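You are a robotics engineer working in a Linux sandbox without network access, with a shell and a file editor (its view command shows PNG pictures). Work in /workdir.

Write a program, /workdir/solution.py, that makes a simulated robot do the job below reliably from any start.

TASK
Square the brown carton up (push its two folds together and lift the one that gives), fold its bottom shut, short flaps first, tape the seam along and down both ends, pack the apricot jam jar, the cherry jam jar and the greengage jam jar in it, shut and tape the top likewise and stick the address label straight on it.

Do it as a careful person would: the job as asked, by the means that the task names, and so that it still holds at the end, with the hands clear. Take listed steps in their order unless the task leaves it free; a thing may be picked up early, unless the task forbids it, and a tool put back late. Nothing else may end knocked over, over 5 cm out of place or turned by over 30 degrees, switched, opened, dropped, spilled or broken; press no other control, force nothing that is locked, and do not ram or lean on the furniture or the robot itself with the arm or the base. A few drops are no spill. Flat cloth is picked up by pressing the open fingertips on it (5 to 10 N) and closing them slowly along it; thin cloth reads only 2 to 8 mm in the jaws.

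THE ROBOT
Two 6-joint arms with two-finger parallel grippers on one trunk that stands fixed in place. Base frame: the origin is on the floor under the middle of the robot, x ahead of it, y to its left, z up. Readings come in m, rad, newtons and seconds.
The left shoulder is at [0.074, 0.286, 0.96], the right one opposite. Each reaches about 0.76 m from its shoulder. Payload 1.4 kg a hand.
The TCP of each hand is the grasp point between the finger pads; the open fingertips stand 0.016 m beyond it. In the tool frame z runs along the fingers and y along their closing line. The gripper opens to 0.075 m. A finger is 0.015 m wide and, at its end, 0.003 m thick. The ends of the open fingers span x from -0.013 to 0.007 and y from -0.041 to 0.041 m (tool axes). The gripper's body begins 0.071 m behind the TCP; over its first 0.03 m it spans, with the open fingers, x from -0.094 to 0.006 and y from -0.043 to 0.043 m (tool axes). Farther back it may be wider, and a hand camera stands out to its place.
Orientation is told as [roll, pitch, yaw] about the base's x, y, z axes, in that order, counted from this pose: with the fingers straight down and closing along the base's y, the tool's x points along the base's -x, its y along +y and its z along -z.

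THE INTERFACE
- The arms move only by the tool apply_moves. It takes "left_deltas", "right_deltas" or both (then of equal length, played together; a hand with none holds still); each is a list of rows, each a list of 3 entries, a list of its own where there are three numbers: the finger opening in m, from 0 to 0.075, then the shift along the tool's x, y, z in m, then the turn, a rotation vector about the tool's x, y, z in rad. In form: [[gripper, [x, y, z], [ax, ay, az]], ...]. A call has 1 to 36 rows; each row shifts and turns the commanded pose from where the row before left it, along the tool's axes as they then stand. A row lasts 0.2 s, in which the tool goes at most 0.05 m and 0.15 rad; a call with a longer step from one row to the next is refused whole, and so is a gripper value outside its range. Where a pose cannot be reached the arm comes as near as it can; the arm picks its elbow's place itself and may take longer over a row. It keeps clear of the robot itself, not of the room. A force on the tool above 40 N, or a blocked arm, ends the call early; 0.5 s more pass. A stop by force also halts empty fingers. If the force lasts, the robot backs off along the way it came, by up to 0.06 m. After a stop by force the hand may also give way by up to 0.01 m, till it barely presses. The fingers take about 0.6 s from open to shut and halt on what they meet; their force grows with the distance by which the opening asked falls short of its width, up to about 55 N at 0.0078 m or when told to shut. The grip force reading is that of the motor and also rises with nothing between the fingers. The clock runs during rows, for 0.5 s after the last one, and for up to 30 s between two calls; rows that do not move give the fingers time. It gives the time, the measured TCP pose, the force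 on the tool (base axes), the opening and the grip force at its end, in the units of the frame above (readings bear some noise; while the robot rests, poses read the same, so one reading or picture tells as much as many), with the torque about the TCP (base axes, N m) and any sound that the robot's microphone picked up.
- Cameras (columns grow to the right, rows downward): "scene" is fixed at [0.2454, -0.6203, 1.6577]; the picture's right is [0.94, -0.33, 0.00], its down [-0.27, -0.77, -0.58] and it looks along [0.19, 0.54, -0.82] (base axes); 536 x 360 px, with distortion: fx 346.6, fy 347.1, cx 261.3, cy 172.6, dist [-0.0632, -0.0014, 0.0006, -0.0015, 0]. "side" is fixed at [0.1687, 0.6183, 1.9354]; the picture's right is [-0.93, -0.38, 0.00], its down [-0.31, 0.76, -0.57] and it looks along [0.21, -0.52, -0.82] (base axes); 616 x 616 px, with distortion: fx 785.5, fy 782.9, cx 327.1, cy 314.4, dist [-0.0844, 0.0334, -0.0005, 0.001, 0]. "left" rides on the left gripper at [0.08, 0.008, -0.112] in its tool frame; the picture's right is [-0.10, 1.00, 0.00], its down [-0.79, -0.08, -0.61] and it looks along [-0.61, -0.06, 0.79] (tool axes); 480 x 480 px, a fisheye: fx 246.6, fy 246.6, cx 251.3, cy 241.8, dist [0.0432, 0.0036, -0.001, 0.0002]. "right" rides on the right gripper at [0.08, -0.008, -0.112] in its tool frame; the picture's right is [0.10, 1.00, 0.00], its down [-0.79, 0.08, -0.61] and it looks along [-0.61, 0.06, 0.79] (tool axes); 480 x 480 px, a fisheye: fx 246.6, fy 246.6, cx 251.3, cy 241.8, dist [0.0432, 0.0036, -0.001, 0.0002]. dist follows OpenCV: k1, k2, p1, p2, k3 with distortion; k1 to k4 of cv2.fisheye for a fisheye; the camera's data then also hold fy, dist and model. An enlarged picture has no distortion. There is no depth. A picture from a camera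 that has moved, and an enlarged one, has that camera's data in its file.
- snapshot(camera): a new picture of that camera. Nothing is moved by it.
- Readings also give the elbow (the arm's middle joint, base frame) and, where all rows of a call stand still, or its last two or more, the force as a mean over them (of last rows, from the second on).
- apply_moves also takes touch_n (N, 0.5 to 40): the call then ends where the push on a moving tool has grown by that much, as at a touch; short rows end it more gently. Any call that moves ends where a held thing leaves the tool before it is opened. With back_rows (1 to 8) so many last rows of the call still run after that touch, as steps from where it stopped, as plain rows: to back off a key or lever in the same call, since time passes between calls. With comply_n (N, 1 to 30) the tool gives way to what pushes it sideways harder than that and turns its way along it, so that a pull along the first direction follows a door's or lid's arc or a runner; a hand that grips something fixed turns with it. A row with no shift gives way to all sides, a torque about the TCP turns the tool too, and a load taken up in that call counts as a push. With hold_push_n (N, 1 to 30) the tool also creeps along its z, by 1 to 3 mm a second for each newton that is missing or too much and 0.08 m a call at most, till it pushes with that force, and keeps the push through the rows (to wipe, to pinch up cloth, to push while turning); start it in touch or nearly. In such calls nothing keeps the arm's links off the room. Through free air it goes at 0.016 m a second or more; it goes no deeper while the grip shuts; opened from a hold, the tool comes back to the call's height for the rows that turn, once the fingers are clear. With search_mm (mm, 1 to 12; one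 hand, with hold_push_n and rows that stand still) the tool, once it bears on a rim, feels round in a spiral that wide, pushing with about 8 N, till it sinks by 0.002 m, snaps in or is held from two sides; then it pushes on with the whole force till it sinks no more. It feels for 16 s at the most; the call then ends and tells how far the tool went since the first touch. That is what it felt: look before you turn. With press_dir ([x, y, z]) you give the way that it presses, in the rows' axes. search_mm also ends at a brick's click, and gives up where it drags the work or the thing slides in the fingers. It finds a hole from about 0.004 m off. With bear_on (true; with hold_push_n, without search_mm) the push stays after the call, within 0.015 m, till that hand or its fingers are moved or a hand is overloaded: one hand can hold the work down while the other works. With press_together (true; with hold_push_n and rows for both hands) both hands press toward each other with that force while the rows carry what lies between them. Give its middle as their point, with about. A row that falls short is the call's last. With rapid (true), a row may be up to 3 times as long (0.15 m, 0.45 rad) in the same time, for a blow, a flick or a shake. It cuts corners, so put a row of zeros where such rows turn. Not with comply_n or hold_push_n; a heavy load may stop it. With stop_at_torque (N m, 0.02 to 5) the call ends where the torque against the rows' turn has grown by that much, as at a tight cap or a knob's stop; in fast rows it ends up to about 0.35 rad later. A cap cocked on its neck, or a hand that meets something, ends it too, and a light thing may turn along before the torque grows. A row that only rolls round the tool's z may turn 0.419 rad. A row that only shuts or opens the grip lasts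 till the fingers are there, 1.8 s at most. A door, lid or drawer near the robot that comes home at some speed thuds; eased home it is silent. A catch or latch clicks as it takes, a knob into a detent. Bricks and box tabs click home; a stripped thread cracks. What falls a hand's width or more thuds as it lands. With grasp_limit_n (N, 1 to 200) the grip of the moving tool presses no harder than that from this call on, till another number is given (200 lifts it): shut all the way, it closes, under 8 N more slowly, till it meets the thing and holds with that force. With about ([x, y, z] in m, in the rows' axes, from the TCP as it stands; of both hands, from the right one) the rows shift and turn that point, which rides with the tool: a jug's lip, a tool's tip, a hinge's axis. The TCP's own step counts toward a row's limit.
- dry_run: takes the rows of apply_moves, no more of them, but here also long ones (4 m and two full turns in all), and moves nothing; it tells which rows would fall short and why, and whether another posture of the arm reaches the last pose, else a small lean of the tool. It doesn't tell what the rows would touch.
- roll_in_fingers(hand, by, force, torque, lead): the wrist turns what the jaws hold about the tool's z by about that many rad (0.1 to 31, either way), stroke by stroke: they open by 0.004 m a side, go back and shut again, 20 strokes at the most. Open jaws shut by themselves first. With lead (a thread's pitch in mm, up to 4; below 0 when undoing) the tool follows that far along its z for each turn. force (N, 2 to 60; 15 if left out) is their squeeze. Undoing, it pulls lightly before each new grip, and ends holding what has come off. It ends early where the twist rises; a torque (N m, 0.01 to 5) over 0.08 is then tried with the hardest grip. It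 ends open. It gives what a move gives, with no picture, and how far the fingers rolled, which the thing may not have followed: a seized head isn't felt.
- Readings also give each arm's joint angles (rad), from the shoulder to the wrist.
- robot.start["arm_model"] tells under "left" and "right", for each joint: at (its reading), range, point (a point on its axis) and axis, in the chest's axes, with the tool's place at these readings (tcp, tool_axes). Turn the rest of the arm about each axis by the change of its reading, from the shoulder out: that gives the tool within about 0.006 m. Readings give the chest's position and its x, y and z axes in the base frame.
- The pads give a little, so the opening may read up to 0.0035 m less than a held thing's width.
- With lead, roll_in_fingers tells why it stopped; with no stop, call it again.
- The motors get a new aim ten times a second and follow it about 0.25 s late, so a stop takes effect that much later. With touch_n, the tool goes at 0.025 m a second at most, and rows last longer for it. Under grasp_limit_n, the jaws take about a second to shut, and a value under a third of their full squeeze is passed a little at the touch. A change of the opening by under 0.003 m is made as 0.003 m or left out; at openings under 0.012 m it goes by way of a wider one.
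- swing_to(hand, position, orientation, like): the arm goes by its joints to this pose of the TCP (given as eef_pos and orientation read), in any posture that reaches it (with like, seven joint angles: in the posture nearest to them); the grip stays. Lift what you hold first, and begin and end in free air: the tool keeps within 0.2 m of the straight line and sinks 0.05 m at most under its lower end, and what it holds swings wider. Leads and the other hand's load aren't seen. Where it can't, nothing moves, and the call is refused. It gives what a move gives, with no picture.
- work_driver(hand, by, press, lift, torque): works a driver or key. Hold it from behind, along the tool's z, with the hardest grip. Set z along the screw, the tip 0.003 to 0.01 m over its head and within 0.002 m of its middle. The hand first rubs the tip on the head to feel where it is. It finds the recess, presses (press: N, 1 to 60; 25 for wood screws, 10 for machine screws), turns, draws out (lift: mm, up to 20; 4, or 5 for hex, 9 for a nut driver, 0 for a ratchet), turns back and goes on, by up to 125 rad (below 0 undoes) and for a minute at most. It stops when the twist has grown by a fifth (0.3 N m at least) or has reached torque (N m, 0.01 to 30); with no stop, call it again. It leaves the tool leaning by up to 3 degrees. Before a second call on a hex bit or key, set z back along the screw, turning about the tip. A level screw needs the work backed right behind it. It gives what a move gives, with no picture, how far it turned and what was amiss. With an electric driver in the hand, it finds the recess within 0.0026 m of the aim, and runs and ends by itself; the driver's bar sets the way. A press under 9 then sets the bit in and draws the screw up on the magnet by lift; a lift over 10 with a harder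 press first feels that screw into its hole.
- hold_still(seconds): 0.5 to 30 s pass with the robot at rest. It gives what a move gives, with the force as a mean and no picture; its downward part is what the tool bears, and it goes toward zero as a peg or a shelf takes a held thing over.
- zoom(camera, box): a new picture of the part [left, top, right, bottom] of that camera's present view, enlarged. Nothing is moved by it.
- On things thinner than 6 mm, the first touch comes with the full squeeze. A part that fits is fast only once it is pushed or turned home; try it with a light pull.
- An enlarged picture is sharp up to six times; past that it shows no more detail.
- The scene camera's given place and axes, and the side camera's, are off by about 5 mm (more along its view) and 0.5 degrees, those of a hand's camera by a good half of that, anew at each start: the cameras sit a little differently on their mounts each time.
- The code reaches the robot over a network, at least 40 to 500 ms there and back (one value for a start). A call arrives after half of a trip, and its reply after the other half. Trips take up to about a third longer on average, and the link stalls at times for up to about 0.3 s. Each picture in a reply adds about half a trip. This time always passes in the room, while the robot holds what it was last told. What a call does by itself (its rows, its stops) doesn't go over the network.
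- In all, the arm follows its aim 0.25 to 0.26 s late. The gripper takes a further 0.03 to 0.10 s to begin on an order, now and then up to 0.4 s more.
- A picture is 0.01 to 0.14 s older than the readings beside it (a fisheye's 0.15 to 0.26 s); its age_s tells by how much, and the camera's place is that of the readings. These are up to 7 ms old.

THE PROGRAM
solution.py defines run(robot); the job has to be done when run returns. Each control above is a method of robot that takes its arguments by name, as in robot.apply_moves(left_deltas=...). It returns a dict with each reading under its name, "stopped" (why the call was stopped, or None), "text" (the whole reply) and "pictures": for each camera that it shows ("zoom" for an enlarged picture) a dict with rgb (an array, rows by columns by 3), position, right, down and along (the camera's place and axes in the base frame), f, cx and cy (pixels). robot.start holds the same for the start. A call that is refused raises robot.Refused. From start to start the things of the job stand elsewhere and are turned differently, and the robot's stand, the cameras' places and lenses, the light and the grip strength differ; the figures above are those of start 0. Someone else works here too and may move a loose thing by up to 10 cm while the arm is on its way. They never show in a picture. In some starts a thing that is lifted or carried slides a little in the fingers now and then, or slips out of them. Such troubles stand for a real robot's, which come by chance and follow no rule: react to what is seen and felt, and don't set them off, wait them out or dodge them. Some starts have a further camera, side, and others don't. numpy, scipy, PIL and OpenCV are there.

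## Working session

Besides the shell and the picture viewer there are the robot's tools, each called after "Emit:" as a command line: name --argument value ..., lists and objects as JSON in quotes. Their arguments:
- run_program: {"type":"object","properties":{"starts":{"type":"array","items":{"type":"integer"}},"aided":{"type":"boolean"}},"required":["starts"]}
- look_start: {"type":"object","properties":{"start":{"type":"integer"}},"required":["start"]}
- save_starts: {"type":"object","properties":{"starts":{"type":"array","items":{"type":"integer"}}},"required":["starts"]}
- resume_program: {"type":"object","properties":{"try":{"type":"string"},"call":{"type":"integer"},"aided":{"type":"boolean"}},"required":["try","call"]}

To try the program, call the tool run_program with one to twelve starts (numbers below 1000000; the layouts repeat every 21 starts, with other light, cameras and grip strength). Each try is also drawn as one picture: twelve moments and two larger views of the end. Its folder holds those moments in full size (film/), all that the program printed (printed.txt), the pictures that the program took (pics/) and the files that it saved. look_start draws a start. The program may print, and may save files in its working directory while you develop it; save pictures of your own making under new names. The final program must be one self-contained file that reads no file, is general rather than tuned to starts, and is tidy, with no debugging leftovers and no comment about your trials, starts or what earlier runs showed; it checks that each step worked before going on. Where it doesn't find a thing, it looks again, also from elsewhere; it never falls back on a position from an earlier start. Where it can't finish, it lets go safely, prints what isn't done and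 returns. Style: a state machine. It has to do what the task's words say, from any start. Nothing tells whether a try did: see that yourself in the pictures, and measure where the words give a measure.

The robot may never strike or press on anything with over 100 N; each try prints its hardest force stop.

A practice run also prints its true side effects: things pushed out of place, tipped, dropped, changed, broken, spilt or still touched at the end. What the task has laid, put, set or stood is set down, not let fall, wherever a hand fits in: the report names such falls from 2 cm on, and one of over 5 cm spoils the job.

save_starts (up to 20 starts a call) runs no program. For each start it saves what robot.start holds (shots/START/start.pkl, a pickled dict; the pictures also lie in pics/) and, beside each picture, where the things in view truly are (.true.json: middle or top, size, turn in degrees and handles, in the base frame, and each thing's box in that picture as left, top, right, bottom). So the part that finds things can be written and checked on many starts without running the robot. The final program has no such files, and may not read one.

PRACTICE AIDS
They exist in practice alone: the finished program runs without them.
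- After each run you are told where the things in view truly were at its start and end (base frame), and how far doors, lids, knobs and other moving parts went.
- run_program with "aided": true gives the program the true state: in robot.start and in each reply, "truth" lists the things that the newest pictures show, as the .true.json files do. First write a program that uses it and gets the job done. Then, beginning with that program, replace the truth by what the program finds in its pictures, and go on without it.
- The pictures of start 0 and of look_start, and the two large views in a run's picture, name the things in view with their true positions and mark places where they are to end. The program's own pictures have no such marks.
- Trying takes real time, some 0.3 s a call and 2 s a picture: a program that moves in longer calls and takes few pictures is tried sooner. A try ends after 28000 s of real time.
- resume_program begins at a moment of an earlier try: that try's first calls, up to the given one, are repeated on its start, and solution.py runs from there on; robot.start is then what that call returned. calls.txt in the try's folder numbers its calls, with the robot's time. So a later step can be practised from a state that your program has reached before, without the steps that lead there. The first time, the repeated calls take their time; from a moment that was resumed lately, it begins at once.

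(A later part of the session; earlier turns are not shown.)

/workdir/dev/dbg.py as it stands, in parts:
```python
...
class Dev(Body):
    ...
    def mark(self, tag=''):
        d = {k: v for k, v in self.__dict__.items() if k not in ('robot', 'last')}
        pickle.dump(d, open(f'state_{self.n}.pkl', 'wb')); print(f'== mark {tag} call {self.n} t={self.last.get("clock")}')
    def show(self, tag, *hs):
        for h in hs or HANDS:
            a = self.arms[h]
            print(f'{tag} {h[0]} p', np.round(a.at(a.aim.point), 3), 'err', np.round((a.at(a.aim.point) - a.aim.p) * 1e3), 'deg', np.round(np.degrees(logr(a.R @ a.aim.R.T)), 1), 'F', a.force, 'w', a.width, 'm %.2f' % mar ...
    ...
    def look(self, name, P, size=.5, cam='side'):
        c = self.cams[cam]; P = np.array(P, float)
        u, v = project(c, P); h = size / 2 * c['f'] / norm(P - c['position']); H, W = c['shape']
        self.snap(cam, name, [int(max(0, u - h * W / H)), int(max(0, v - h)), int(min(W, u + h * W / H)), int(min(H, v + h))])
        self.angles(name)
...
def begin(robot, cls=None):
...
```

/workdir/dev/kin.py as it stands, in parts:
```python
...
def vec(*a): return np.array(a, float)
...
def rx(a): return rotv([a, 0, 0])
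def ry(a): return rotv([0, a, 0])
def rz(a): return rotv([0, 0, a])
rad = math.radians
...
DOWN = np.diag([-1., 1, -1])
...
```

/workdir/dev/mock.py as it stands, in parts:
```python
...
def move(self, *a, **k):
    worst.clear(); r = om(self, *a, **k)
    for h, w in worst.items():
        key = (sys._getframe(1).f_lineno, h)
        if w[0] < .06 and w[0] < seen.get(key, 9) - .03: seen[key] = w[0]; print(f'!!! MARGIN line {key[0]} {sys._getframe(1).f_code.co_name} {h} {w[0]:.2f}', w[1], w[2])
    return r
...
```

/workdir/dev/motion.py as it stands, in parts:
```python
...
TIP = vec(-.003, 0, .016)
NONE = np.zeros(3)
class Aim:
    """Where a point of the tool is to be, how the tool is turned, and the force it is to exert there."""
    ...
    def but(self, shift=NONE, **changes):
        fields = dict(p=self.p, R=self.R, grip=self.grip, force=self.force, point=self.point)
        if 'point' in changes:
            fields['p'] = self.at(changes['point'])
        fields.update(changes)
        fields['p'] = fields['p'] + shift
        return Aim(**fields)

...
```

```bash
cd /workdir/dev; cat kin.py motion.py dbg.py mk.sh dog.py
```

```text
import math, time
import numpy as np
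import cv2
from scipy.spatial.transform import Rotation as Rot

def vec(*a): return np.array(a, float)
def unit(v):
    v = np.asarray(v, float); return v / (np.linalg.norm(v) + 1e-12)
def norm(v): return float(np.linalg.norm(v))
def rotv(v): return Rot.from_rotvec(v).as_matrix()
def logr(R): return Rot.from_matrix(R).as_rotvec()
def rx(a): return rotv([a, 0, 0])
def ry(a): return rotv([0, a, 0])
def rz(a): return rotv([0, 0, a])
rad = math.radians
deg = math.degrees
X, Y, Z = np.eye(3)
DOWN = np.diag([-1., 1, -1])
def from_rpy(o): return Rot.from_euler('xyz', o).as_matrix() @ DOWN
def to_rpy(R): return Rot.from_matrix(R @ DOWN).as_euler('xyz')
def frame(z, x=None, y=None):
    z = unit(z)
    if x is not None:
        x = unit(np.asarray(x, float) - np.dot(x, z) * z); y = np.cross(z, x)
    else:
        y = unit(np.asarray(y, float) - np.dot(y, z) * z); x = np.cross(y, z)
    return np.column_stack([x, y, z])

BASE = {'left': vec(.06, .3, .96), 'right': vec(.06, -.3, .96)}
LO = vec(-2.58, -1.535, .035, -1.535, .035, -2.059)
HI = vec(3.01, 2.059, 3.054, 1.535, 3.106, 2.059)
UP, FORE, BEND, L4, L5, OFF = .264, .2523, .2403, .074, .167, .044
def ik(hand, p, R):
    sg = 1 if hand == 'right' else -1
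    w = p - OFF * R[:, 0] - L5 * R[:, 2] - BASE[hand]
    az = math.atan2(w[1], w[0])
    f, l = vec(math.cos(az), math.sin(az), 0), vec(-math.sin(az), math.cos(az), 0)
    z = R[:, 2]
    pitch = math.atan2(z @ f, z[2]) % (2 * math.pi)
    side = math.asin(np.clip(z @ l, -1, 1))
    a5 = -math.cos(pitch) * f + math.sin(pitch) * Z
    roll = math.atan2(np.cross(-a5, R[:, 0]) @ z, -a5 @ R[:, 0])
    r, h = w @ f - .02 - L4 * math.sin(pitch), w[2] - L4 * math.cos(pitch)
    d = math.hypot(r, h)
    c = (d * d - UP * UP - FORE * FORE) / (2 * UP * FORE)
    e = math.acos(np.clip(c, -1, 1))
    q2 = math.atan2(r, h) - math.atan2(FORE * math.sin(e), UP + FORE * math.cos(e))
    q3 = e + BEND
    q = vec(sg * az, q2, q3, pitch - q2 - q3, math.pi / 2 - sg * side, sg * roll)
    return q, UP + FORE - d
def margin(hand, p, R):
    q, slack = ik(hand, p, R)
    return min(np.min(q - LO), np.min(HI - q), slack * 8)
def fk(hand, q):
    sg = 1 if hand == 'right' else -1
    az = sg * q[0]
    f, l = vec(math.cos(az), math.sin(az), 0), vec(-math.sin(az), math.cos(az), 0)
    d = lambda a: math.sin(a) * f + math.cos(a) * Z
    sh = BASE[hand] + .02 * f
    el = sh + UP * d(q[1]); j4 = el + FORE * d(q[1] + q[2] - BEND)
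    pitch = q[1] + q[2] + q[3]
    w = j4 + L4 * d(pitch)
    side = -sg * (q[4] - math.pi / 2)
    z = math.cos(side) * d(pitch) + math.sin(side) * l
    a5 = -math.cos(pitch) * f + math.sin(pitch) * Z
    R = frame(z, x=rotv(z * sg * q[5]) @ -a5)
    return w + L5 * z + OFF * R[:, 0], R, [sh, el, j4, w]
def jacobian(hand, q, point):
    """How a point that rides with the tool moves with each joint."""
    p, R, _ = fk(hand, q)
    local = R.T @ (point - p)
    cols = []
    for e in np.eye(6) * 1e-4:
        p2, R2, _ = fk(hand, q + e)
        cols.append((p2 + R2 @ local - point) / 1e-4)
    return np.column_stack(cols)
def project(cam, P):
    P = np.asarray(P, float); d = P - cam['position']
    x, y, z = d @ cam['right'], d @ cam['down'], d @ cam['along']
    k = cam.get('dist')
    if cam.get('model') == 'fisheye':
        r = np.hypot(x, y) + 1e-12; t = np.arctan2(r, z); t2 = t * t
        s = t * (1 + t2 * (k[0] + t2 * (k[1] + t2 * (k[2] + t2 * k[3])))) / r
        u, v = x * s, y * s
    else:
        u, v = x / z, y / z
        if k is not None:
            r2 = u * u + v * v; s = 1 + r2 * (k[0] + r2 * (k[1] + r2 * k[4]))
            u, v = u * s + 2 * k[2] * u * v + k[3] * (r2 + 2 * u * u), v * s + k[2] * (r2 + 2 * v * v) + 2 * k[3] * u * v
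    return np.stack([cam['cx'] + cam['f'] * u, cam['cy'] + cam.get('fy', cam['f']) * v], -1)

HANDS = ('left', 'right')
DEAD_BAND = vec(.007, .021, .017, .018, .017, .014)
SAG = vec(0, 0, .003, 0, 0, 0)
STIFFNESS = vec(80, 80, 80, 10, 10, 10)
MOST_LEAD = .098
TIP = vec(-.003, 0, .016)
NONE = np.zeros(3)


class Aim:
    """Where a point of the tool is to be, how the tool is turned, and the force it is to exert there."""
    def __init__(self, p, R, grip=None, force=NONE, point=NONE, by_joints=False):
        self.p, self.R, self.grip = np.array(p, float), R, grip
        self.force, self.point, self.by_joints = np.array(force, float), np.array(point, float), by_joints

    @property
    def tcp(self):
        return self.p - self.R @ self.point

    def at(self, point):
        return self.tcp + self.R @ point

    def but(self, shift=NONE, **changes):
        fields = dict(p=self.p, R=self.R, grip=self.grip, force=self.force, point=self.point)
        if 'point' in changes:
            fields['p'] = self.at(changes['point'])
        fields.update(changes)
        fields['p'] = fields['p'] + shift
        return Aim(**fields)

    def toward(self, other, t, hand):
        force = self.force + (other.force - self.force) * t
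        grip = self.grip if other.grip is None else other.grip
        if other.by_joints:
            q0, q1 = ik(hand, self.tcp, self.R)[0], ik(hand, other.tcp, other.R)[0]
            p, R, _ = fk(hand, q0 + (q1 - q0) * t)
            return Aim(p + R @ other.point, R, grip, force, other.point)
        p0 = self.at(other.point)
        return Aim(p0 + (other.p - p0) * t, self.R @ rotv(logr(self.R.T @ other.R) * t), grip, force, other.point)


class Arm:
    """Turns aims into commands that make up for the joints' friction and softness."""
    def __init__(self, hand, reading):
        self.hand = hand
        self.read(reading)
        self.aim = Aim(self.p, self.R, min(self.width, .075))
        self.sent = (self.p, self.R)
        self.q_aim = self.q
        self.lag, self.trim = np.zeros(6), np.zeros(6)
        self.load = None

    def read(self, reading):
        self.p, self.R = vec(*reading[self.hand + '_eef_pos']), from_rpy(reading[self.hand + '_orientation'])
        self.force, self.width = vec(*reading[self.hand + '_contact_force']), reading[self.hand + '_grip_width']
        self.q = ik(self.hand, self.p, self.R)[0]

    def at(self, point):
        return self.p + self.R @ point

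    def command(self, aim):
        q = ik(self.hand, aim.tcp, aim.R)[0]
        self.lag = np.clip(self.lag + (q - self.q_aim) / .003, -1, 1)
        self.aim, self.q_aim = aim, q
        torque = np.zeros(6)
        if aim.force.any():
            torque += jacobian(self.hand, q, aim.p).T @ aim.force
        if self.load is not None:
            weight, centre = self.load
            torque += jacobian(self.hand, q, aim.at(centre)).T @ (Z * weight)
        lead = DEAD_BAND * self.lag - SAG + self.trim + torque / STIFFNESS
        lead *= min(1, MOST_LEAD / (norm(fk(self.hand, q + lead)[0] - aim.tcp) + 1e-6))
        return fk(self.hand, np.clip(q + lead, SEND_LO, SEND_HI))[:2]

    def row_to(self, pose, grip):
        (p0, R0), self.sent = self.sent, pose
        return [float(np.clip(grip, 0, .075)), (R0.T @ (pose[0] - p0)).tolist(), logr(R0.T @ pose[1]).tolist()]

    def rebase(self, poses, why):
        """After a stop the command is the measured pose, or lies on the path as far along as the tool got."""
        best = None
        if 'measured' in why:
            best, poses = (0, (self.p, self.R)), []
        for (p0, R0), (p1, R1) in zip(poses, poses[1:]):
            for t in np.linspace(0, 1, 11):
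                p, R = p0 + (p1 - p0) * t, R0 @ rotv(logr(R0.T @ R1) * t)
                miss = norm(p - self.p) + .1 * norm(logr(R.T @ self.R))
                if best is None or miss < best[0]:
                    best = miss, (p, R)
        self.sent = best[1]
        self.aim, self.q_aim = Aim(self.p, self.R, self.aim.grip), self.q


SEND_LO, SEND_HI = LO + vec(.01, .01, .3, .008, .01, .01), HI - .008


class Body:
    """Both arms."""
    def __init__(self, robot):
        self.robot = robot
        self.arms = {hand: Arm(hand, robot.start) for hand in HANDS}
        self.left, self.right = self.arms['left'], self.arms['right']
        self.heard = ''

    def call(self, name, **args):
        reply = getattr(self.robot, name)(**args)
        if 'left_eef_pos' in reply:
            for arm in self.arms.values():
                arm.read(reply)
        return reply

    def move(self, speed=.18, rest=0, options=None, **ways):
        """Plays lists of aims, both hands in step; tells why the robot stopped, if it did."""
        ways = {hand: [way] if isinstance(way, Aim) else list(way) for hand, way in ways.items() if way is not None}
        count = max(len(way) for way in ways.values())
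        knots = {hand: [self.arms[hand].aim] for hand in ways}
        lengths = []
        for k in range(count):
            length = 0.
            for hand, way in ways.items():
                a = knots[hand][-1]
                goal = way[min(k, len(way) - 1)]
                b = goal.but(grip=a.grip if goal.grip is None else goal.grip, by_joints=goal.by_joints)
                knots[hand].append(b)
                middle = a.toward(b, .5, hand)
                length = max(length, norm(middle.tcp - a.tcp) + norm(b.tcp - middle.tcp), norm(logr(a.R.T @ b.R)) / 3.3,
                             norm(b.force - a.force) / 300, .02 * speed if b.grip != a.grip else 0)
            lengths.append(max(length, 1e-4))
        marks = np.concatenate([[0], np.cumsum(lengths)])
        rows = max(1, math.ceil(marks[-1] / (.2 * speed) + .7))
        pace = np.minimum(1, .55 * np.minimum(np.arange(1, rows + 1), np.arange(rows, 0, -1) * .8))
        poses = {hand: [self.arms[hand].sent] for hand in ways}
        grips = {hand: [] for hand in ways}
        for s in list(np.cumsum(pace) / pace.sum() * marks[-1]) + [marks[-1]] * rest:
            k = min(int(np.searchsorted(marks, s - 1e-9)), count) - 1
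            t = min(1., (s - marks[k]) / lengths[k])
            aims = {hand: knots[hand][k].toward(knots[hand][k + 1], t, hand) for hand in ways}
            new = {hand: self.arms[hand].command(aims[hand]) for hand in ways}
            old = {hand: poses[hand][-1] for hand in ways}
            parts = max(1, *(math.ceil(max(norm(new[h][0] - old[h][0]) / .0495, norm(logr(old[h][1].T @ new[h][1])) / .149)) for h in ways))
            for hand in ways:
                (p0, R0), (p1, R1) = old[hand], new[hand]
                for i in range(1, parts + 1):
                    poses[hand].append((p0 + (p1 - p0) * i / parts, R0 @ rotv(logr(R0.T @ R1) * i / parts)))
                    grips[hand].append(aims[hand].grip)
        total = len(next(iter(grips.values())))
        size = math.ceil(total / math.ceil(total / 36))
        for first in range(0, total, size):
            args = {hand + '_deltas': [self.arms[hand].row_to(pose, grip) for pose, grip in
                                       zip(poses[hand][first + 1:first + size + 1], grips[hand][first:])] for hand in ways}
            reply = self.call('apply_moves', **args, **(options or {}))
            if reply['stopped']:
                for hand in HANDS if 'measured' in reply['stopped'] else ways:
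                    self.arms[hand].rebase(poses.get(hand, [])[first:first + size + 1], reply['stopped'])
                return reply['stopped']
        return None

    def settle(self, *hands, tries=2, within=.002):
        """Trims the commands until the hands, in free air, read as aimed."""
        for _ in range(tries):
            off = [self.arms[hand] for hand in hands
                   if norm(self.arms[hand].at(self.arms[hand].aim.point) - self.arms[hand].aim.p) > within
                   or norm(logr(self.arms[hand].R.T @ self.arms[hand].aim.R)) > 6 * within]
            if not off:
                return
            for arm in off:
                error = arm.q_aim - arm.q
                big = np.abs(error) > .003
                turned = big & (error * arm.lag < 0)
                arm.trim += np.where(big & (turned | (np.abs(arm.lag) > .9)), .8 * error, 0)
                arm.lag = np.where(big, np.sign(error), arm.lag)
            self.move(rest=1, **{arm.hand: arm.aim for arm in off})

import pickle, json, base64
from PIL import Image
np.set_printoptions(precision=4, suppress=True, linewidth=170)
STATE = None; MOCK = False
class Dev(Body):
    n = 0; T = {}
    def call(self, name, **args):
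        r = Body.call(self, name, **args); self.n += 1; self.last = r
        if r.get('truth'): self.T = {t['name'].replace('brown carton ', ''): t for t in r['truth']}
        odd = [l for l in r['text'].split('\n') if not l.startswith(('stop', 'clock', 'left_', 'right_', 'chest', 'left joints', 'right joints', 'picture', 'zoom'))]
        if name == 'apply_moves' and (odd or r['stopped']): print(f'[{self.n}]', r['stopped'], [o[:200] for o in odd])
        return r
    def mark(self, tag=''):
        d = {k: v for k, v in self.__dict__.items() if k not in ('robot', 'last')}
        pickle.dump(d, open(f'state_{self.n}.pkl', 'wb')); print(f'== mark {tag} call {self.n} t={self.last.get("clock")}')
    def show(self, tag, *hs):
        for h in hs or HANDS:
            a = self.arms[h]
            print(f'{tag} {h[0]} p', np.round(a.at(a.aim.point), 3), 'err', np.round((a.at(a.aim.point) - a.aim.p) * 1e3), 'deg', np.round(np.degrees(logr(a.R @ a.aim.R.T)), 1), 'F', a.force, 'w', a.width, 'm %.2f' % margin(h, a.aim.tcp, a.aim.R))
    def snap(self, cam, name, box=None):
        r = self.call('zoom', camera=cam, box=box) if box else self.call('snapshot', camera=cam)
        p = r['pictures']['zoom' if box else cam]
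        Image.fromarray(p['rgb']).save(name + '.png'); pickle.dump((p, r.get('truth'), {h: (a.p, a.R) for h, a in self.arms.items()}), open(name + '.pkl', 'wb'))
        return p
    def look(self, name, P, size=.5, cam='side'):
        c = self.cams[cam]; P = np.array(P, float)
        u, v = project(c, P); h = size / 2 * c['f'] / norm(P - c['position']); H, W = c['shape']
        self.snap(cam, name, [int(max(0, u - h * W / H)), int(max(0, v - h)), int(min(W, u + h * W / H)), int(min(H, v + h))])
        self.angles(name)
    def angles(self, tag=''):
        c = self.T.get('brown carton', {})
        print(tag, 'A', ' '.join(f"{''.join(w[0] for w in k.split())}={t['now']:.1f}" for k, t in sorted(self.T.items()) if 'now' in t), c.get('centre'), c.get('yaw'), c.get('tilt'))
def begin(robot, cls=None):
    b = (cls or Dev)(robot); b.last = robot.start
    if STATE:
        import io
        class U(pickle.Unpickler):
            def find_class(s, m, n): return globals()[n] if n in globals() and not m.startswith('numpy') else super().find_class(m, n)
        b.__dict__.update(U(io.BytesIO(base64.b64decode(STATE))).load())
    else:
        b.cams = {k: {**{a: v for a, v in p.items() if a != 'rgb'}, 'shape': p['rgb'].shape[:2]} for k, p in robot.start['pictures'].items()}
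        b.T = b.T0 = {t['name'].replace('brown carton ', ''): t for t in robot.start.get('truth', [])}
    return b
#!/bin/bash
cd /workdir/dev; (cat "$@"; if [ -n "$RES" ]; then echo "STATE = '$(base64 -w0 /workdir/runs/$RES)'"; fi; sed "s/DOGTIME/${DOG:-600}/g" dog.py) > /workdir/solution.py; python3 -m py_compile /workdir/solution.py && echo ok; date


_run = run
def run(robot):
    import os, signal, threading, traceback
    def bark(*a):
        print('WATCHDOG', flush=True); traceback.print_stack(); raise SystemExit(1)
    try:
        signal.signal(signal.SIGALRM, bark); signal.alarm(DOGTIME)
    except Exception as e:
        print('no alarm', e)
    t = threading.Timer(DOGTIME + 30, lambda: os._exit(3)); t.daemon = True; t.start()
    t0 = time.time()
    import sys, types
    if __name__ not in sys.modules or not hasattr(sys.modules[__name__], "Arm"):
        m = sys.modules.get(Arm.__module__) or sys.modules.setdefault(Arm.__module__, types.ModuleType(Arm.__module__))
        m.__dict__.update({k: v for k, v in globals().items() if isinstance(v, type) and v.__module__ == Arm.__module__})
    try:
        _run(robot)
    finally:
        t.cancel(); print('wall %.0f s' % (time.time() - t0))
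```

View /tmp/m.png

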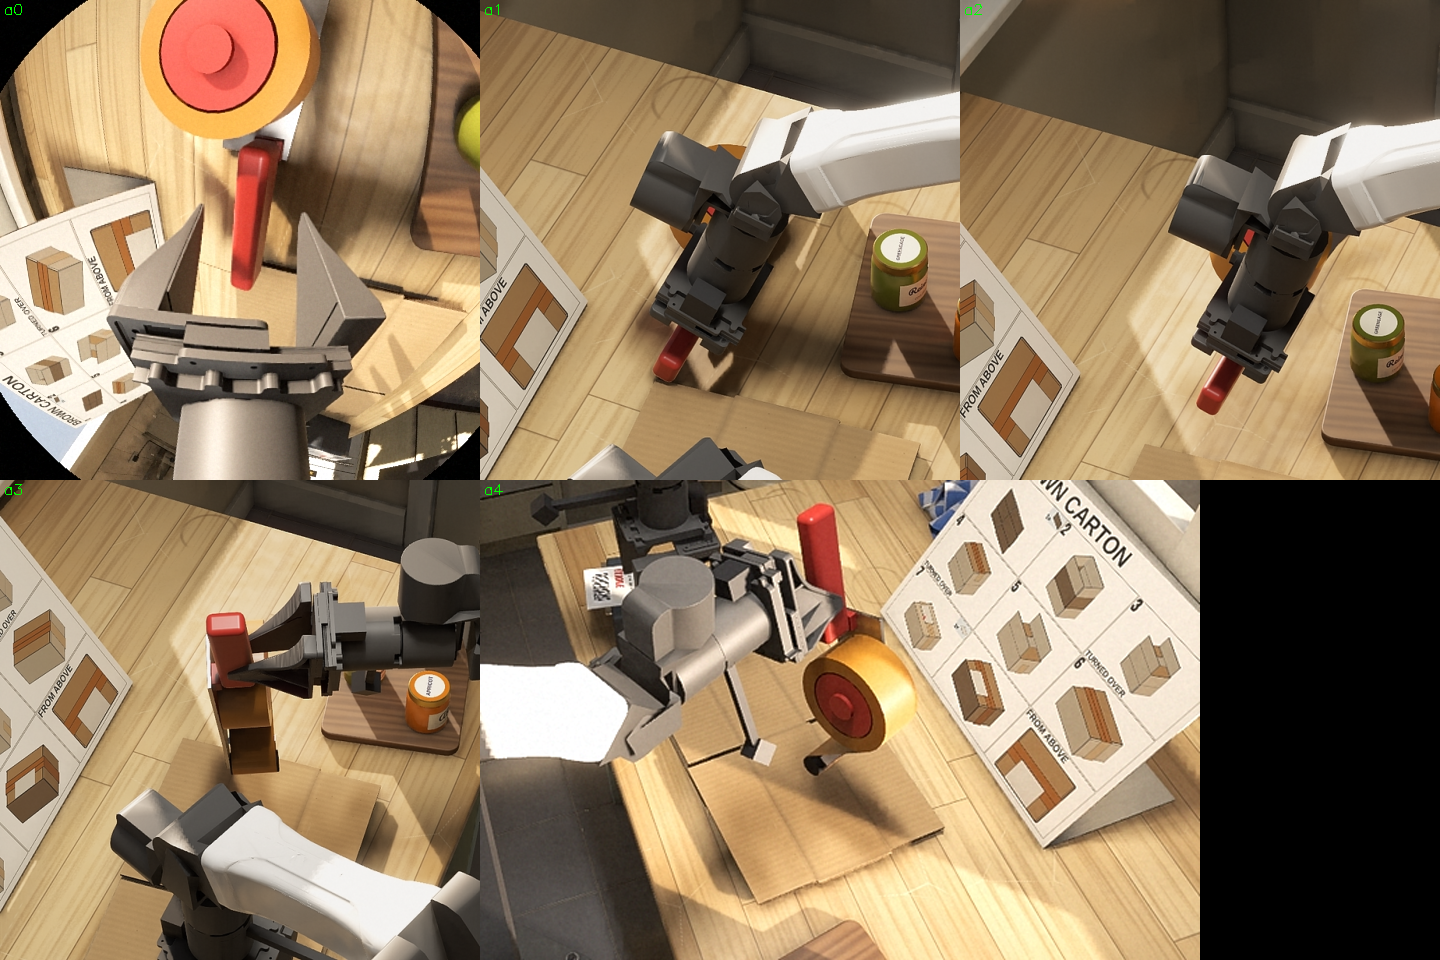

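```bash
cd /workdir/dev; cat e1.py; echo ------; cat e_wedge.py; echo -----; cat e_door.py; echo ----; cat mock.py; echo; cat ../runs/034_start0/printed.txt; cat ../shots/0/pics/*side*.true.json | head -c 5000
```

```text
def run(robot):
    b = begin(robot)
    C = vec(.67, -.344, .769); u, v = -Y, -X
    Rg = np.column_stack([u, v, -Z])
    grip = C + u*-.055 + v*.017 - Z*.004
    Rp = ry(-.32) @ Rg
    b.move(right=[Aim(grip + vec(-.06, 0, .12), ry(-.45) @ Rg, .06, by_joints=True), Aim(grip - Rp[:, 2]*.05, Rp, .06)], left=Aim(vec(.40, .16, .9), DOWN, .06, point=TIP, by_joints=True))
    b.settle('right'); b.snap('right', 'a0')
    b.move(right=Aim(grip, Rp, .06), speed=.06); b.show('at', 'right')
    b.move(right=Aim(grip, Rp, 0), rest=5); b.show('shut', 'right'); b.look('a1', C, .45); print(b.T.get('red tape gun')); b.mark()
    b.right.load = (4., vec(.09, -.02, 0))
    b.move(right=Aim(grip + vec(-.05, 0, .10), Rp, 0), speed=.08); r = b.call('hold_still', seconds=1); b.show('up', 'right'); print(r['right_ft_torque'])
    b.look('a2', C + Z*.1, .45); print(b.T.get('red tape gun')); b.mark()
    ROLL = vec(.1965, .0333, -.004)
    az = .45; m = rz(az) @ Y
    def G(p, lean, f=NONE): return Aim(p, rz(az) @ rx(-rad(lean)) @ np.column_stack([-Z, Y, X]), 0, f, ROLL)
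    p0 = vec(.55, -.12, .765)
    b.move(right=G(p0 + Z*.10, 20).but(by_joints=True), speed=.12); r = b.call('hold_still', seconds=1); b.show('upright', 'right'); print(r['right_ft_torque'])
    b.look('a3', p0 + Z*.15, .5); print(b.T.get('red tape gun')); b.look('a4', p0 + Z*.15, .5, 'scene'); b.mark()
------
def run(robot):
    b = begin(robot); T = b.T
    def geo():
        T = b.T; c = vec(*T['brown carton']['centre']); yaw = rad(T['brown carton']['yaw']); c[2] = .74
        e = vec(math.cos(yaw), math.sin(yaw), 0); Q = rz(yaw + math.pi/2)
        return c - e*.105, e, -Q @ X, Q
    A, e, n, Q = geo()
    P = lambda s, d, z: A + e*s + n*d + Z*z
    g = .06
    RR = lambda t: Q @ rz(.3) @ ry(-t) @ rz(-math.pi/2) @ DOWN
    RL = lambda t: Q @ rz(-.45) @ ry(-t) @ rz(-.9) @ DOWN
    z0 = [0, 0]
    R = lambda d, z, f=NONE, t=.95, s=.235: Aim(P(s, d, z + z0[1]), RR(t), g, f, vec(-.003, -g/2-.003, .016))
    L = lambda z, f=NONE: Aim(P(.14, -.145, z), RL(.85), 0, f, vec(.003, 0, .016))
    b.move(left=[L(.12).but(n*.05, by_joints=True), L(.04)], right=[R(.145, .15).but(by_joints=True), R(.145, .025)]); b.show('above')
    b.move(left=L(0, -Z*7), right=R(.145, -.003, -Z*1), speed=.05); b.show('down'); b.angles()
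    z0[1] = b.right.at(b.right.aim.point)[2] - .74
    b.move(right=R(.14, .004), speed=.04); b.show('hover', 'right')
    u = unit(-n - e*.35)
    b.move(right=R(.108, .003, u*2), left=L(0, -Z*7 - u*2), speed=.04); b.show('in'); b.angles()
    b.mark()
    b.move(right=[R(.108, .025, u*2 + Z*.5, t=1.05), R(.10, .07, u*2 + Z*.5, t=1.2)], speed=.04); b.show('up'); b.angles()
    b.snap('right', 'a0')
    b.move(right=R(.08, .065, u*3 + Z*1, t=1.2, s=.225), left=L(0, -Z*7 - u*3), speed=.04); b.show('in'); b.angles()
    b.move(right=R(.055, .06, u*4 + Z*1, t=1.2, s=.215), left=L(0, -Z*7 - u*4), speed=.04); b.show('in'); b.angles()
    b.snap('right', 'a1'); b.look('a2', P(.2, .05, .03), .4); b.mark()
-----
def run(robot):
    b = begin(robot)
    b.move(left=b.left.aim.but(vec(-.03, .06, .1)), right=b.right.aim.but(point=TIP, grip=0), speed=.1, rest=3); b.show('grip'); b.angles()
    def axes(tilt): 
        Q = rz(.4) @ ry(math.pi/2 - tilt); return Q, Q @ -Y, Q @ -X, Q @ Z
    RH = rz(.3) @ ry(-math.pi/2) @ rz(-math.pi/2) @ DOWN
    Q, e, d, w = axes(.45)
    G = Aim(vec(.435, -.03, .995), Q @ RH, 0, point=TIP)
    lft = Aim(vec(.39, .2, 1.03), rz(-1.)  @ ry(-.25) @ DOWN, 0, point=TIP)
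    b.move(left=lft.but(vec(0, .1, 0), by_joints=True))
    b.move(right=[Aim(vec(.46, -.05, .93), rz(.2) @ ry(.7) @ RH, 0, point=TIP), G], speed=.12); b.show('V'); b.look('a0', G.p - Z*.1, .5)
    b.mark()
    t = b.T['left wall']; D = vec(*t['pivot']); D += d * (.036 - (D - vec(*t['centre'])) @ d); off = (D - G.p) @ np.column_stack([e, d, w]); print('D', D, off)
    if MOCK: off = vec(-.056, -.04, .01)
    def L(th, f, gap=.007):
        Q, e, d, w = axes(.45 - .3*min(th, 90)/90)
        g = G.but(vec(-.015, -.04, 0)*min(th, 90)/90, R=Q @ RH)
        D = g.p + np.column_stack([e, d, w]) @ off
        th = rad(th); u, m = -math.cos(th)*e - math.sin(th)*w, math.cos(th)*w - math.sin(th)*e
        c = D + .12*u + gap*m
        return dict(left=Aim(c, frame(-d - .36*m, x=u), 0, -m*f, TIP), right=g.but(point=g.R.T @ (c - g.tcp), force=m*f*.9))
    b.move(left=[L(0, 0, .04)['left'].but(d*.08, R=rz(-1.) @ ry(-.35) @ DOWN), L(0, 0, .04)['left']])
    b.move(**L(2, 1), speed=.05); b.show('touch'); b.angles()
    for th in 20, 40, 60, 80, 100, 115, 125:
        b.move(**L(th, min(6, 2 + th/6)), speed=.08); b.show(f'{th}'); b.angles()
    b.look('a1', G.p - Z*.1, .5); b.mark()
    for th in 105, 90, 75:
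        b.move(**L(th, 0), speed=.06); b.angles()
    b.look('a2', G.p - Z*.1, .5); b.mark()
----
"""Runs /workdir/solution.py on an ideal arm with a frozen world: catches python errors and unreachable poses."""
import sys, os, pickle, json, glob, numpy as np, types
start = int(sys.argv[1]) if len(sys.argv) > 1 else 0
os.makedirs('/tmp/mock', exist_ok=True); os.chdir('/tmp/mock')
m = types.ModuleType('solution'); sys.modules['solution'] = m
exec(compile(open('/workdir/solution.py').read(), 'solution.py', 'exec'), m.__dict__)
S = pickle.load(open(f'/workdir/shots/{start}/start.pkl', 'rb')); T = {}
for f in glob.glob(f'/workdir/shots/{start}/pics/*.true.json'):
    for t in json.load(open(f))['things']: T[t['name']] = t
T.setdefault('red tape gun', {'name': 'red tape gun', 'centre': [.67, -.344, .769], 'yaw': -90., 'handles': [[.653, -.251, .769]]})
S['truth'] = list(T.values())
worst = {}; seen = {}
m.MOCK = True
oc = m.Arm.command
def cmd(self, aim):
    mg = m.margin(self.hand, aim.tcp, aim.R)
    if mg < worst.get(self.hand, (9,))[0]: worst[self.hand] = (mg, np.round(m.ik(self.hand, aim.tcp, aim.R)[0], 2), np.round(aim.tcp, 3))
    return oc(self, aim)
m.Arm.command = cmd
om = m.Body.move
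def move(self, *a, **k):
    worst.clear(); r = om(self, *a, **k)
    for h, w in worst.items():
        key = (sys._getframe(1).f_lineno, h)
        if w[0] < .06 and w[0] < seen.get(key, 9) - .03: seen[key] = w[0]; print(f'!!! MARGIN line {key[0]} {sys._getframe(1).f_code.co_name} {h} {w[0]:.2f}', w[1], w[2])
    return r
m.Body.move = move
oi = m.Arm.read
def read(self, r):
    oi(self, r)
    if hasattr(self, 'aim'):
        self.p, self.R, self.q, self.width = self.aim.tcp, self.aim.R, self.q_aim, self.aim.grip
m.Arm.read = read
m.Dev.show = m.Dev.angles = lambda *a, **k: None
class R:
    start = S; t = 0
    class Refused(Exception): pass
    def rep(s, **k): return {**S, 'text': 'clock', 'clock': round(R.t, 1), **k}
    def apply_moves(s, **k):
        for h in m.HANDS:
            for g, d, w in k.get(h + '_deltas', []): assert np.linalg.norm(d) <= .05 and np.linalg.norm(w) <= .15 and 0 <= g <= .075
        R.t += .7 + .2 * max(len(k.get(h + '_deltas', [])) for h in m.HANDS); return s.rep()
    def zoom(s, camera, box): return s.rep(pictures={'zoom': S['pictures'][camera]})
    def __getattr__(s, n): return lambda **k: s.rep()
m.run(R()); print('sim time', R.t)

at r p [ 0.653 -0.288  0.77 ] err [-0.  1.  5.] deg [ 0.5 -0.3  0.3] F [-4.3 -0.5  0.2] w 0.06 m 0.12
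shut r p [ 0.658 -0.288  0.775] err [ 5.  1. 10.] deg [ 0.5 -1.3  0.7] F [-0.7  0.7  2. ] w 0.0217 m 0.12
a1 A btf=0.5 bw=178.0 fbf=-0.0 lbf=0.0 lw=2.0 rtf=-0.0 rw=2.0 [0.526, 0.044, 0.745] -85.0 2
{'name': 'red tape gun', 'centre': [0.673, -0.345, 0.781], 'size': [0.307, 0.125, 0.058], 'yaw': -91.0, 'tilt': 22, 'foot_top_z': [0.724, 0.838], 'handles': [[0.659, -0.252, 0.77]]}
== mark  call 7 t=None
up r p [ 0.599 -0.287  0.853] err [ -4.   2. -12.] deg [0.2 1.5 0.2] F [ 4.1  0.4 -4.8] w 0.0217 m 0.37
[0.36, 0.03, 0.01]
a2 A btf=0.4 bw=178.0 fbf=-0.0 lbf=0.0 lw=2.0 rtf=-0.0 rw=2.0 [0.526, 0.044, 0.742] -85.0 0
{'name': 'red tape gun', 'centre': [0.613, -0.347, 0.856], 'size': [0.307, 0.125, 0.058], 'yaw': -92.0, 'tilt': 19, 'foot_top_z': [0.801, 0.911], 'handles': [[0.6, -0.254, 0.846]]}
== mark  call 10 t=None
upright r p [ 0.546 -0.121  0.86 ] err [-4. -1. -5.] deg [-0.5  0.9  0.6] F [ 1.8  0.9 -3.8] w 0.0217 m 0.81
[0.16, 0.11, 0.0]
a3 A bbf=0.0 bw=178.0 fbf=-0.0 ftf=-0.0 lbf=0.0 ltf=0.0 lw=2.0 rw=2.0 [0.526, 0.044, 0.742] -85.0 0
{'name': 'red tape gun', 'centre': [0.548, -0.116, 1.011], 'size': [0.307, 0.125, 0.058], 'yaw': -74.0, 'tilt': 87, 'foot_top_z': [0.844, 1.178], 'handles': [[0.532, -0.071, 1.093]]}
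a4 A bbf=0.0 bw=178.0 fbf=-0.0 ftf=-0.0 lbf=0.0 ltf=0.0 lw=2.0 rw=2.0 [0.526, 0.044, 0.742] -85.0 0
== mark  call 14 t=None
wall 55 s
{"time_s": 0.0, "things": [{"name": "brown carton", "centre": [0.526, 0.044, 0.742], "size": [0.21, 0.096, 0.004], "yaw": -85.0, "tilt": 0, "foot_top_z": [0.74, 0.744], "box": [213, 374, 297, 451]}, {"name": "apricot jam jar", "centre": [0.411, -0.336, 0.782], "size": [0.052, 0.052, 0.06], "yaw": -78.0, "tilt": 0, "foot_top_z": [0.752, 0.812], "box": [386, 220, 413, 239]}, {"name": "brown carton inside", "top": [0.484, 0.04, 0.819], "size": [0.198, 0.138], "yaw": -85.0}, {"name": "cherry jam jar", "centre": [0.433, -0.443, 0.782], "size": [0.052, 0.052, 0.06], "yaw": -78.0, "tilt": 0, "foot_top_z": [0.752, 0.812], "box": [392, 180, 419, 217]}, {"name": "greengage jam jar", "centre": [0.505, -0.372, 0.782], "size": [0.052, 0.052, 0.06], "yaw": -78.0, "tilt": 0, "foot_top_z": [0.752, 0.812], "box": [346, 194, 373, 230]}, {"name": "address label", "centre": [0.41, 0.26, 0.815], "size": [0.076, 0.114, 0.0], "yaw": -100.0, "tilt": 0, "foot_top_z": [0.814, 0.816], "box": [223, 470, 315, 551]}, {"name": "brown carton left bottom flap", "centre": [0.441, 0.066, 0.749], "handles": [[0.414, 0.04, 0.749]], "moves": "turns", "axis": [0.09, -1.0, 0.03], "pivot": [0.479, 0.07, 0.749], "now": 0.0, "shut_open": [90.0, 0.0], "box": [267, 374, 335, 460]}, {"name": "brown carton front bottom flap", "centre": [0.44, 0.036, 0.742], "handles": [[0.407, 0.067, 0.742]], "moves": "turns", "axis": [-0.09, 1.0, 0.0], "pivot": [0.478, 0.039, 0.742], "now": 0.0, "shut_open": [90.0, 0.0], "box": [270, 373, 343, 462]}, {"name": "label feeder", "centre": [0.436, 0.255, 0.777], "size": [0.12, 0.118, 0.075], "yaw": -100.0, "tilt": 0, "foot_top_z": [0.74, 0.815], "box": [200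, 452, 305, 565]}, {"name": "jam board", "centre": [0.461, -0.381, 0.746], "size": [0.2, 0.17, 0.012], "yaw": -78.0, "tilt": 0, "foot_top_z": [0.74, 0.752], "box": [331, 187, 428, 265]}, {"name": "brown carton back bottom flap", "centre": [0.454, -0.113, 0.751], "handles": [[0.427, -0.15, 0.751]], "moves": "turns", "axis": [0.09, -1.0, 0.0], "pivot": [0.492, -0.11, 0.751], "now": 0.0, "shut_open": [90.0, 0.0], "box": [297, 283, 368, 384]}, {"name": "brown carton left wall", "centre": [0.523, 0.074, 0.749], "moves": "turns", "axis": [-1.0, -0.09, 0.0], "pivot": [0.53, -0.001, 0.749], "now": 2.0, "shut_open": [90.0, 0.0], "box": [216, 360, 295, 450]}, {"name": "brown carton right bottom flap", "centre": [0.46, -0.143, 0.744], "handles": [[0.429, -0.122, 0.743]], "moves": "turns", "axis": [-0.09, 1.0, -0.03], "pivot": [0.498, -0.14, 0.744], "now": -0.0, "shut_open": [90.0, 0.0]}, {"name": "brown carton back wall", "centre": [0.54, -0.106, 0.751], "moves": "turns", "axis": [-1.0, -0.09, 0.0], "pivot": [0.549, -0.21, 0.748], "now": 178.0, "shut_open": [90.0, 0.0], "box": [244, 270, 331, 374]}, {"name": "brown carton left top flap", "centre": [0.605, 0.081, 0.749], "handles": [[0.635, 0.084, 0.749]], "moves": "turns", "axis": [-0.09, 1.0, -0.03], "pivot": [0.567, 0.078, 0.749], "now": 0.0, "shut_open": [90.0, 0.0], "box": [175, 351, 246, 433]}, {"name": "brown carton front top flap", "centre": [0.612, 0.052, 0.742], "handles": [[0.642, 0.054, 0.742]], "moves": "turns", "axis": [0.09, -1.0, 0.0], "pivot": [0.574, 0.048, 0.742], "now": 0.0, "shut_open": [90.0, 0.0], "box": [173, 349, 246, 434]}]}
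```

View /workdir/start0/pics/000_side.png

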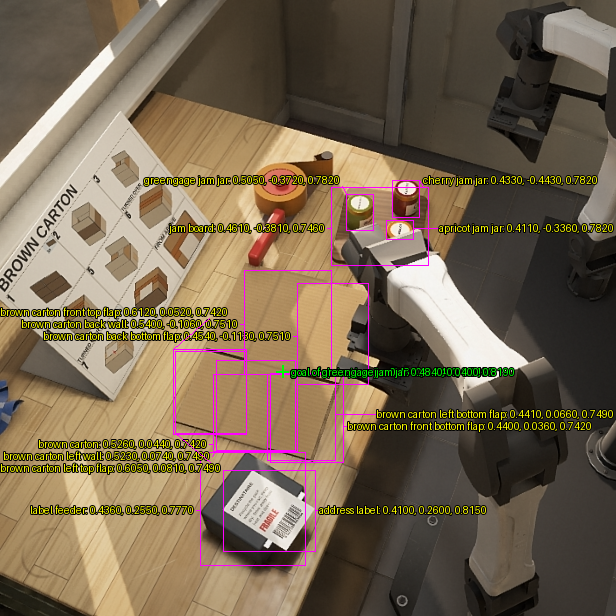

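```bash
cd /workdir/dev; cp e1.py e_gun.py; cat > e1.py <<'EOF'
def run(robot):
    b = begin(robot)
    ROLL = vec(.1965, .0333, -.004)
    az = .2; m = rz(az) @ Y
    def G(p, lean, f=NONE): return Aim(p, rz(az) @ rx(-rad(lean)) @ np.column_stack([-Z, Y, X]), 0, f, ROLL)
    p0 = vec(.56, -.15, .764)
    def rep(tag, P):
        b.show(tag, 'right'); b.look(tag + 's', P + Z*.03, .25); b.look(tag + 'c', P + Z*.03, .25, 'scene')
        for k, t in b.T.items():
            if 'tape' in k: print('  ', t)
    L = Aim(vec(.47, .125, .745), rz(-.6) @ ry(-.4) @ DOWN, 0, point=TIP)
    b.move(right=G(p0 + Z*.04, 0), left=L.but(Z*.05), speed=.12); rep('a', p0)
    b.move(right=G(p0, 0, -Z*6), left=L.but(force=-Z*10), speed=.05); rep('b', p0); b.mark()
    p1 = p0 + m*.10
    b.move(right=G(p1, 0, -Z*6 + m*3), speed=.05); rep('c', p1); b.mark()
    b.move(right=G(p1, -30, -Z*3 + m*2), speed=.05); rep('d', p1)
    b.move(right=G(p1 + m*.01, -42, -Z*3 + m*2), speed=.05); rep('e', p1); b.mark()
    b.move(right=G(p1 + m*.02 + Z*.05, -42), speed=.05); rep('f', p1); b.mark()
EOF
RES=034_start0/state_14.pkl DOG=200 ./mk.sh kin.py motion.py dbg.py e1.py; timeout 60 python3 mock.py
```

```text
ok
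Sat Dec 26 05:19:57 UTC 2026
   {'name': 'red tape gun', 'centre': [0.67, -0.344, 0.769], 'yaw': -90.0, 'handles': [[0.653, -0.251, 0.769]]}
   {'name': 'red tape gun', 'centre': [0.67, -0.344, 0.769], 'yaw': -90.0, 'handles': [[0.653, -0.251, 0.769]]}
== mark  call 20 t=4.6
   {'name': 'red tape gun', 'centre': [0.67, -0.344, 0.769], 'yaw': -90.0, 'handles': [[0.653, -0.251, 0.769]]}
== mark  call 23 t=7.5
   {'name': 'red tape gun', 'centre': [0.67, -0.344, 0.769], 'yaw': -90.0, 'handles': [[0.653, -0.251, 0.769]]}
   {'name': 'red tape gun', 'centre': [0.67, -0.344, 0.769], 'yaw': -90.0, 'handles': [[0.653, -0.251, 0.769]]}
== mark  call 29 t=13.9
   {'name': 'red tape gun', 'centre': [0.67, -0.344, 0.769], 'yaw': -90.0, 'handles': [[0.653, -0.251, 0.769]]}
== mark  call 32 t=15.8
wall 2 s
sim time 15.800000000000002
```

Emit:
resume_program --try "034_start0" --call 14 --aided true

```text
start 0: the program ran to its end; ended at 44 s after 18 calls; force stops 0; side effects: parcel left bottom is still touched; parcel gun is still touched; picture: runs/035_start0/film.png
truly, at the start (base frame, m): brown carton middle [0.526, 0.044, 0.742], turned -85.0 degrees; apricot jam jar middle [0.411, -0.336, 0.782], turned -78.0 degrees; brown carton inside top [0.484, 0.04, 0.819], turned -85.0 degrees; cherry jam jar middle [0.433, -0.443, 0.782], turned -78.0 degrees; greengage jam jar middle [0.505, -0.372, 0.782], turned -78.0 degrees; address label middle [0.41, 0.26, 0.815], turned -100.0 degrees; brown carton left bottom flap middle [0.441, 0.066, 0.749], turned to 0.0 degrees (shut 90.0, open 0.0); brown carton front bottom flap middle [0.44, 0.036, 0.742], turned to 0.0 degrees (shut 90.0, open 0.0); label feeder middle [0.436, 0.255, 0.777],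 turned -100.0 degrees; jam board middle [0.461, -0.381, 0.746], turned -78.0 degrees; brown carton back bottom flap middle [0.454, -0.113, 0.751], turned to 0.0 degrees (shut 90.0, open 0.0); brown carton left wall middle [0.523, 0.074, 0.749], turned to 2.0 degrees (shut 90.0, open 0.0); brown carton right bottom flap middle [0.46, -0.143, 0.744], turned to -0.0 degrees (shut 90.0, open 0.0); brown carton back wall middle [0.54, -0.106, 0.751], turned to 178.0 degrees (shut 90.0, open 0.0); brown carton left top flap middle [0.605, 0.081, 0.749], turned to 0.0 degrees (shut 90.0, open 0.0); brown carton front top flap middle [0.612, 0.052, 0.742], turned to 0.0 degrees (shut 90.0, open 0.0)
truly, at the end (base frame, m): brown carton middle [0.526, 0.044, 0.742], turned -85.0 degrees; apricot jam jar middle [0.411, -0.336, 0.782], turned -78.0 degrees; brown carton inside top [0.484, 0.04, 0.818], turned -85.0 degrees; cherry jam jar middle [0.433, -0.443, 0.782], turned -78.0 degrees; greengage jam jar middle [0.505, -0.372, 0.782], turned -78.0 degrees; address label middle [0.41, 0.26, 0.815], turned -100.0 degrees; brown carton left bottom flap middle [0.441, 0.066, 0.748], turned to 0.2 degrees (shut 90.0, open 0.0); red tape gun middle [0.558, -0.159, 0.885], turned 106.0 degrees; brown carton left wall middle [0.523, 0.074, 0.748], turned to 2.0 degrees (shut 90.0, open 0.0); brown carton front bottom flap middle [0.44, 0.036, 0.742], turned to 0.0 degrees (shut 90.0, open 0.0); label feeder middle [0.436, 0.255, 0.777], turned -100.0 degrees; brown carton left top flap middle [0.605, 0.081, 0.748], turned to 0.0 degrees (shut 90.0, open 0.0); brown carton front top flap middle [0.612, 0.052, 0.742], turned to 0.0 degrees (shut 90.0, open 0.0); brown carton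 back wall middle [0.54, -0.106, 0.751], turned to 178.0 degrees (shut 90.0, open 0.0); brown carton right top flap middle [0.625, -0.128, 0.745], turned to -0.0 degrees (shut 90.0, open 0.0); brown carton back top flap middle [0.626, -0.098, 0.751], turned to 0.4 degrees (shut 90.0, open 0.0)
truly, parts that move: brown carton left bottom flap turns from 90 (shut) to 0 (open) degrees: 0 at the start, 0 to 0.3 on the way, 0.2 at the end; brown carton front bottom flap turns from 90 (shut) to 0 (open) degrees: 0 at the start, 0 to 0 on the way, 0 at the end; brown carton back bottom flap turns from 90 (shut) to 0 (open) degrees: 0 at the start, 0 to 0 on the way, 0 at the end; brown carton left wall turns from 90 (shut) to 0 (open) degrees: 2 at the start, 2 to 2 on the way, 2 at the end; brown carton right bottom flap turns from 90 (shut) to 0 (open) degrees: -0 at the start, -0 to -0 on the way, 0 at the end; brown carton back wall turns from 90 (shut) to 0 (open) degrees: 178 at the start, 178 to 178 on the way, 178 at the end; brown carton left top flap turns from 90 (shut) to 0 (open) degrees: 0 at the start, 0 to 0 on the way, 0 at the end; brown carton front top flap turns from 90 (shut) to 0 (open) degrees: 0 at the start, 0 to 0 on the way, 0 at the end
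] deg [-0.1  1.1 -0.7] F [-1.4 -0.2  3.4] w 0.0217 m 0.40
bs A btf=0.4 bw=178.0 fbf=0.0 ftf=0.0 lbf=0.3 ltf=0.0 lw=2.0 rbf=0.0 [0.526, 0.044, 0.742] -85.0 0
bc A bw=178.0 fbf=0.0 ftf=0.0 lbf=0.3 ltf=0.0 lw=2.0 rtf=-0.0 rw=2.0 [0.526, 0.044, 0.742] -85.0 0
   {'name': 'red tape gun', 'centre': [0.568, -0.198, 0.905], 'size': [0.307, 0.125, 0.058], 'yaw': 164.0, 'tilt': 88, 'foot_top_z': [0.749, 1.061], 'handles': [[0.569, -0.182, 0.999]]}
== mark  call 20 t=None
c r p [ 0.523 -0.027  0.76 ] err [-17.  25.  -4.] deg [2.7 2.  3.4] F [-1.2 -2.1  0.9] w 0.0217 m 0.43
cs A bbf=0.0 btf=0.4 bw=178.0 fbf=0.0 ftf=0.0 lbf=0.3 ltf=0.0 lw=2.0 [0.526, 0.044, 0.742] -85.0 0
cc A bbf=0.0 btf=0.4 bw=178.0 fbf=0.0 ftf=0.0 lbf=0.3 ltf=0.0 lw=2.0 [0.526, 0.044, 0.742] -85.0 0
   {'name': 'red tape gun', 'centre': [0.543, -0.08, 0.902], 'size': [0.307, 0.125, 0.058], 'yaw': 138.0, 'tilt': 87, 'foot_top_z': [0.743, 1.061], 'handles': [[0.545, -0.069, 0.997]]}
== mark  call 23 t=None
d r p [ 0.52  -0.04   0.758] err [-20.  12.  -6.] deg [0.6 2.3 2.8] F [ 0.8  0.2 -0.1] w 0.0217 m 0.20
ds A btf=0.4 bw=178.0 fbf=0.0 ftf=0.0 lbf=0.2 ltf=0.0 lw=2.0 rbf=0.0 [0.526, 0.044, 0.742] -85.0 0
dc A btf=0.4 bw=178.0 fbf=0.0 ftf=0.0 lbf=0.2 ltf=0.0 lw=2.0 rtf=-0.0 [0.526, 0.044, 0.742] -85.0 0
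   {'name': 'red tape gun', 'centre': [0.553, -0.144, 0.858], 'size': [0.307, 0.125, 0.058], 'yaw': 111.0, 'tilt': 87, 'foot_top_z': [0.694, 1.023], 'handles': [[0.567, -0.176, 0.946]]}
e r p [ 0.523 -0.035  0.76 ] err [-16.   7.  -4.] deg [-1.   0.8  2.8] F [-0.8  0.  -0.2] w 0.0217 m 0.08
es A btf=0.4 bw=178.0 fbf=0.0 ftf=0.0 lbf=0.2 ltf=0.0 lw=2.0 rbf=0.0 [0.526, 0.044, 0.742] -85.0 0
ec A btf=0.4 bw=178.0 fbf=0.0 lbf=0.2 ltf=0.0 lw=2.0 rbf=0.0 rtf=-0.0 [0.526, 0.044, 0.742] -85.0 0
   {'name': 'red tape gun', 'centre': [0.556, -0.154, 0.84], 'size': [0.307, 0.125, 0.058], 'yaw': 108.0, 'tilt': 88, 'foot_top_z': [0.684, 0.997], 'handles': [[0.573, -0.201, 0.921]]}
== mark  call 29 t=None
f r p [ 0.531 -0.035  0.809] err [-6. -2. -5.] deg [-0.1  1.  -0. ] F [ 1.3  0.1 -5.1] w 0.0217 m 0.26
fs A btf=0.4 bw=178.0 fbf=0.0 ftf=0.0 lbf=0.2 ltf=0.0 lw=2.0 rbf=0.0 [0.526, 0.044, 0.742] -85.0 0
fc A btf=0.4 bw=178.0 fbf=0.0 ftf=0.0 lbf=0.2 ltf=0.0 lw=2.0 rtf=-0.0 [0.526, 0.044, 0.742] -85.0 0
   {'name': 'red tape gun', 'centre': [0.558, -0.159, 0.885], 'size': [0.307, 0.125, 0.058], 'yaw': 106.0, 'tilt': 88, 'foot_top_z': [0.729, 1.041], 'handles': [[0.573, -0.208, 0.965]]}
== mark  call 32 t=None
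wall 67 s
```

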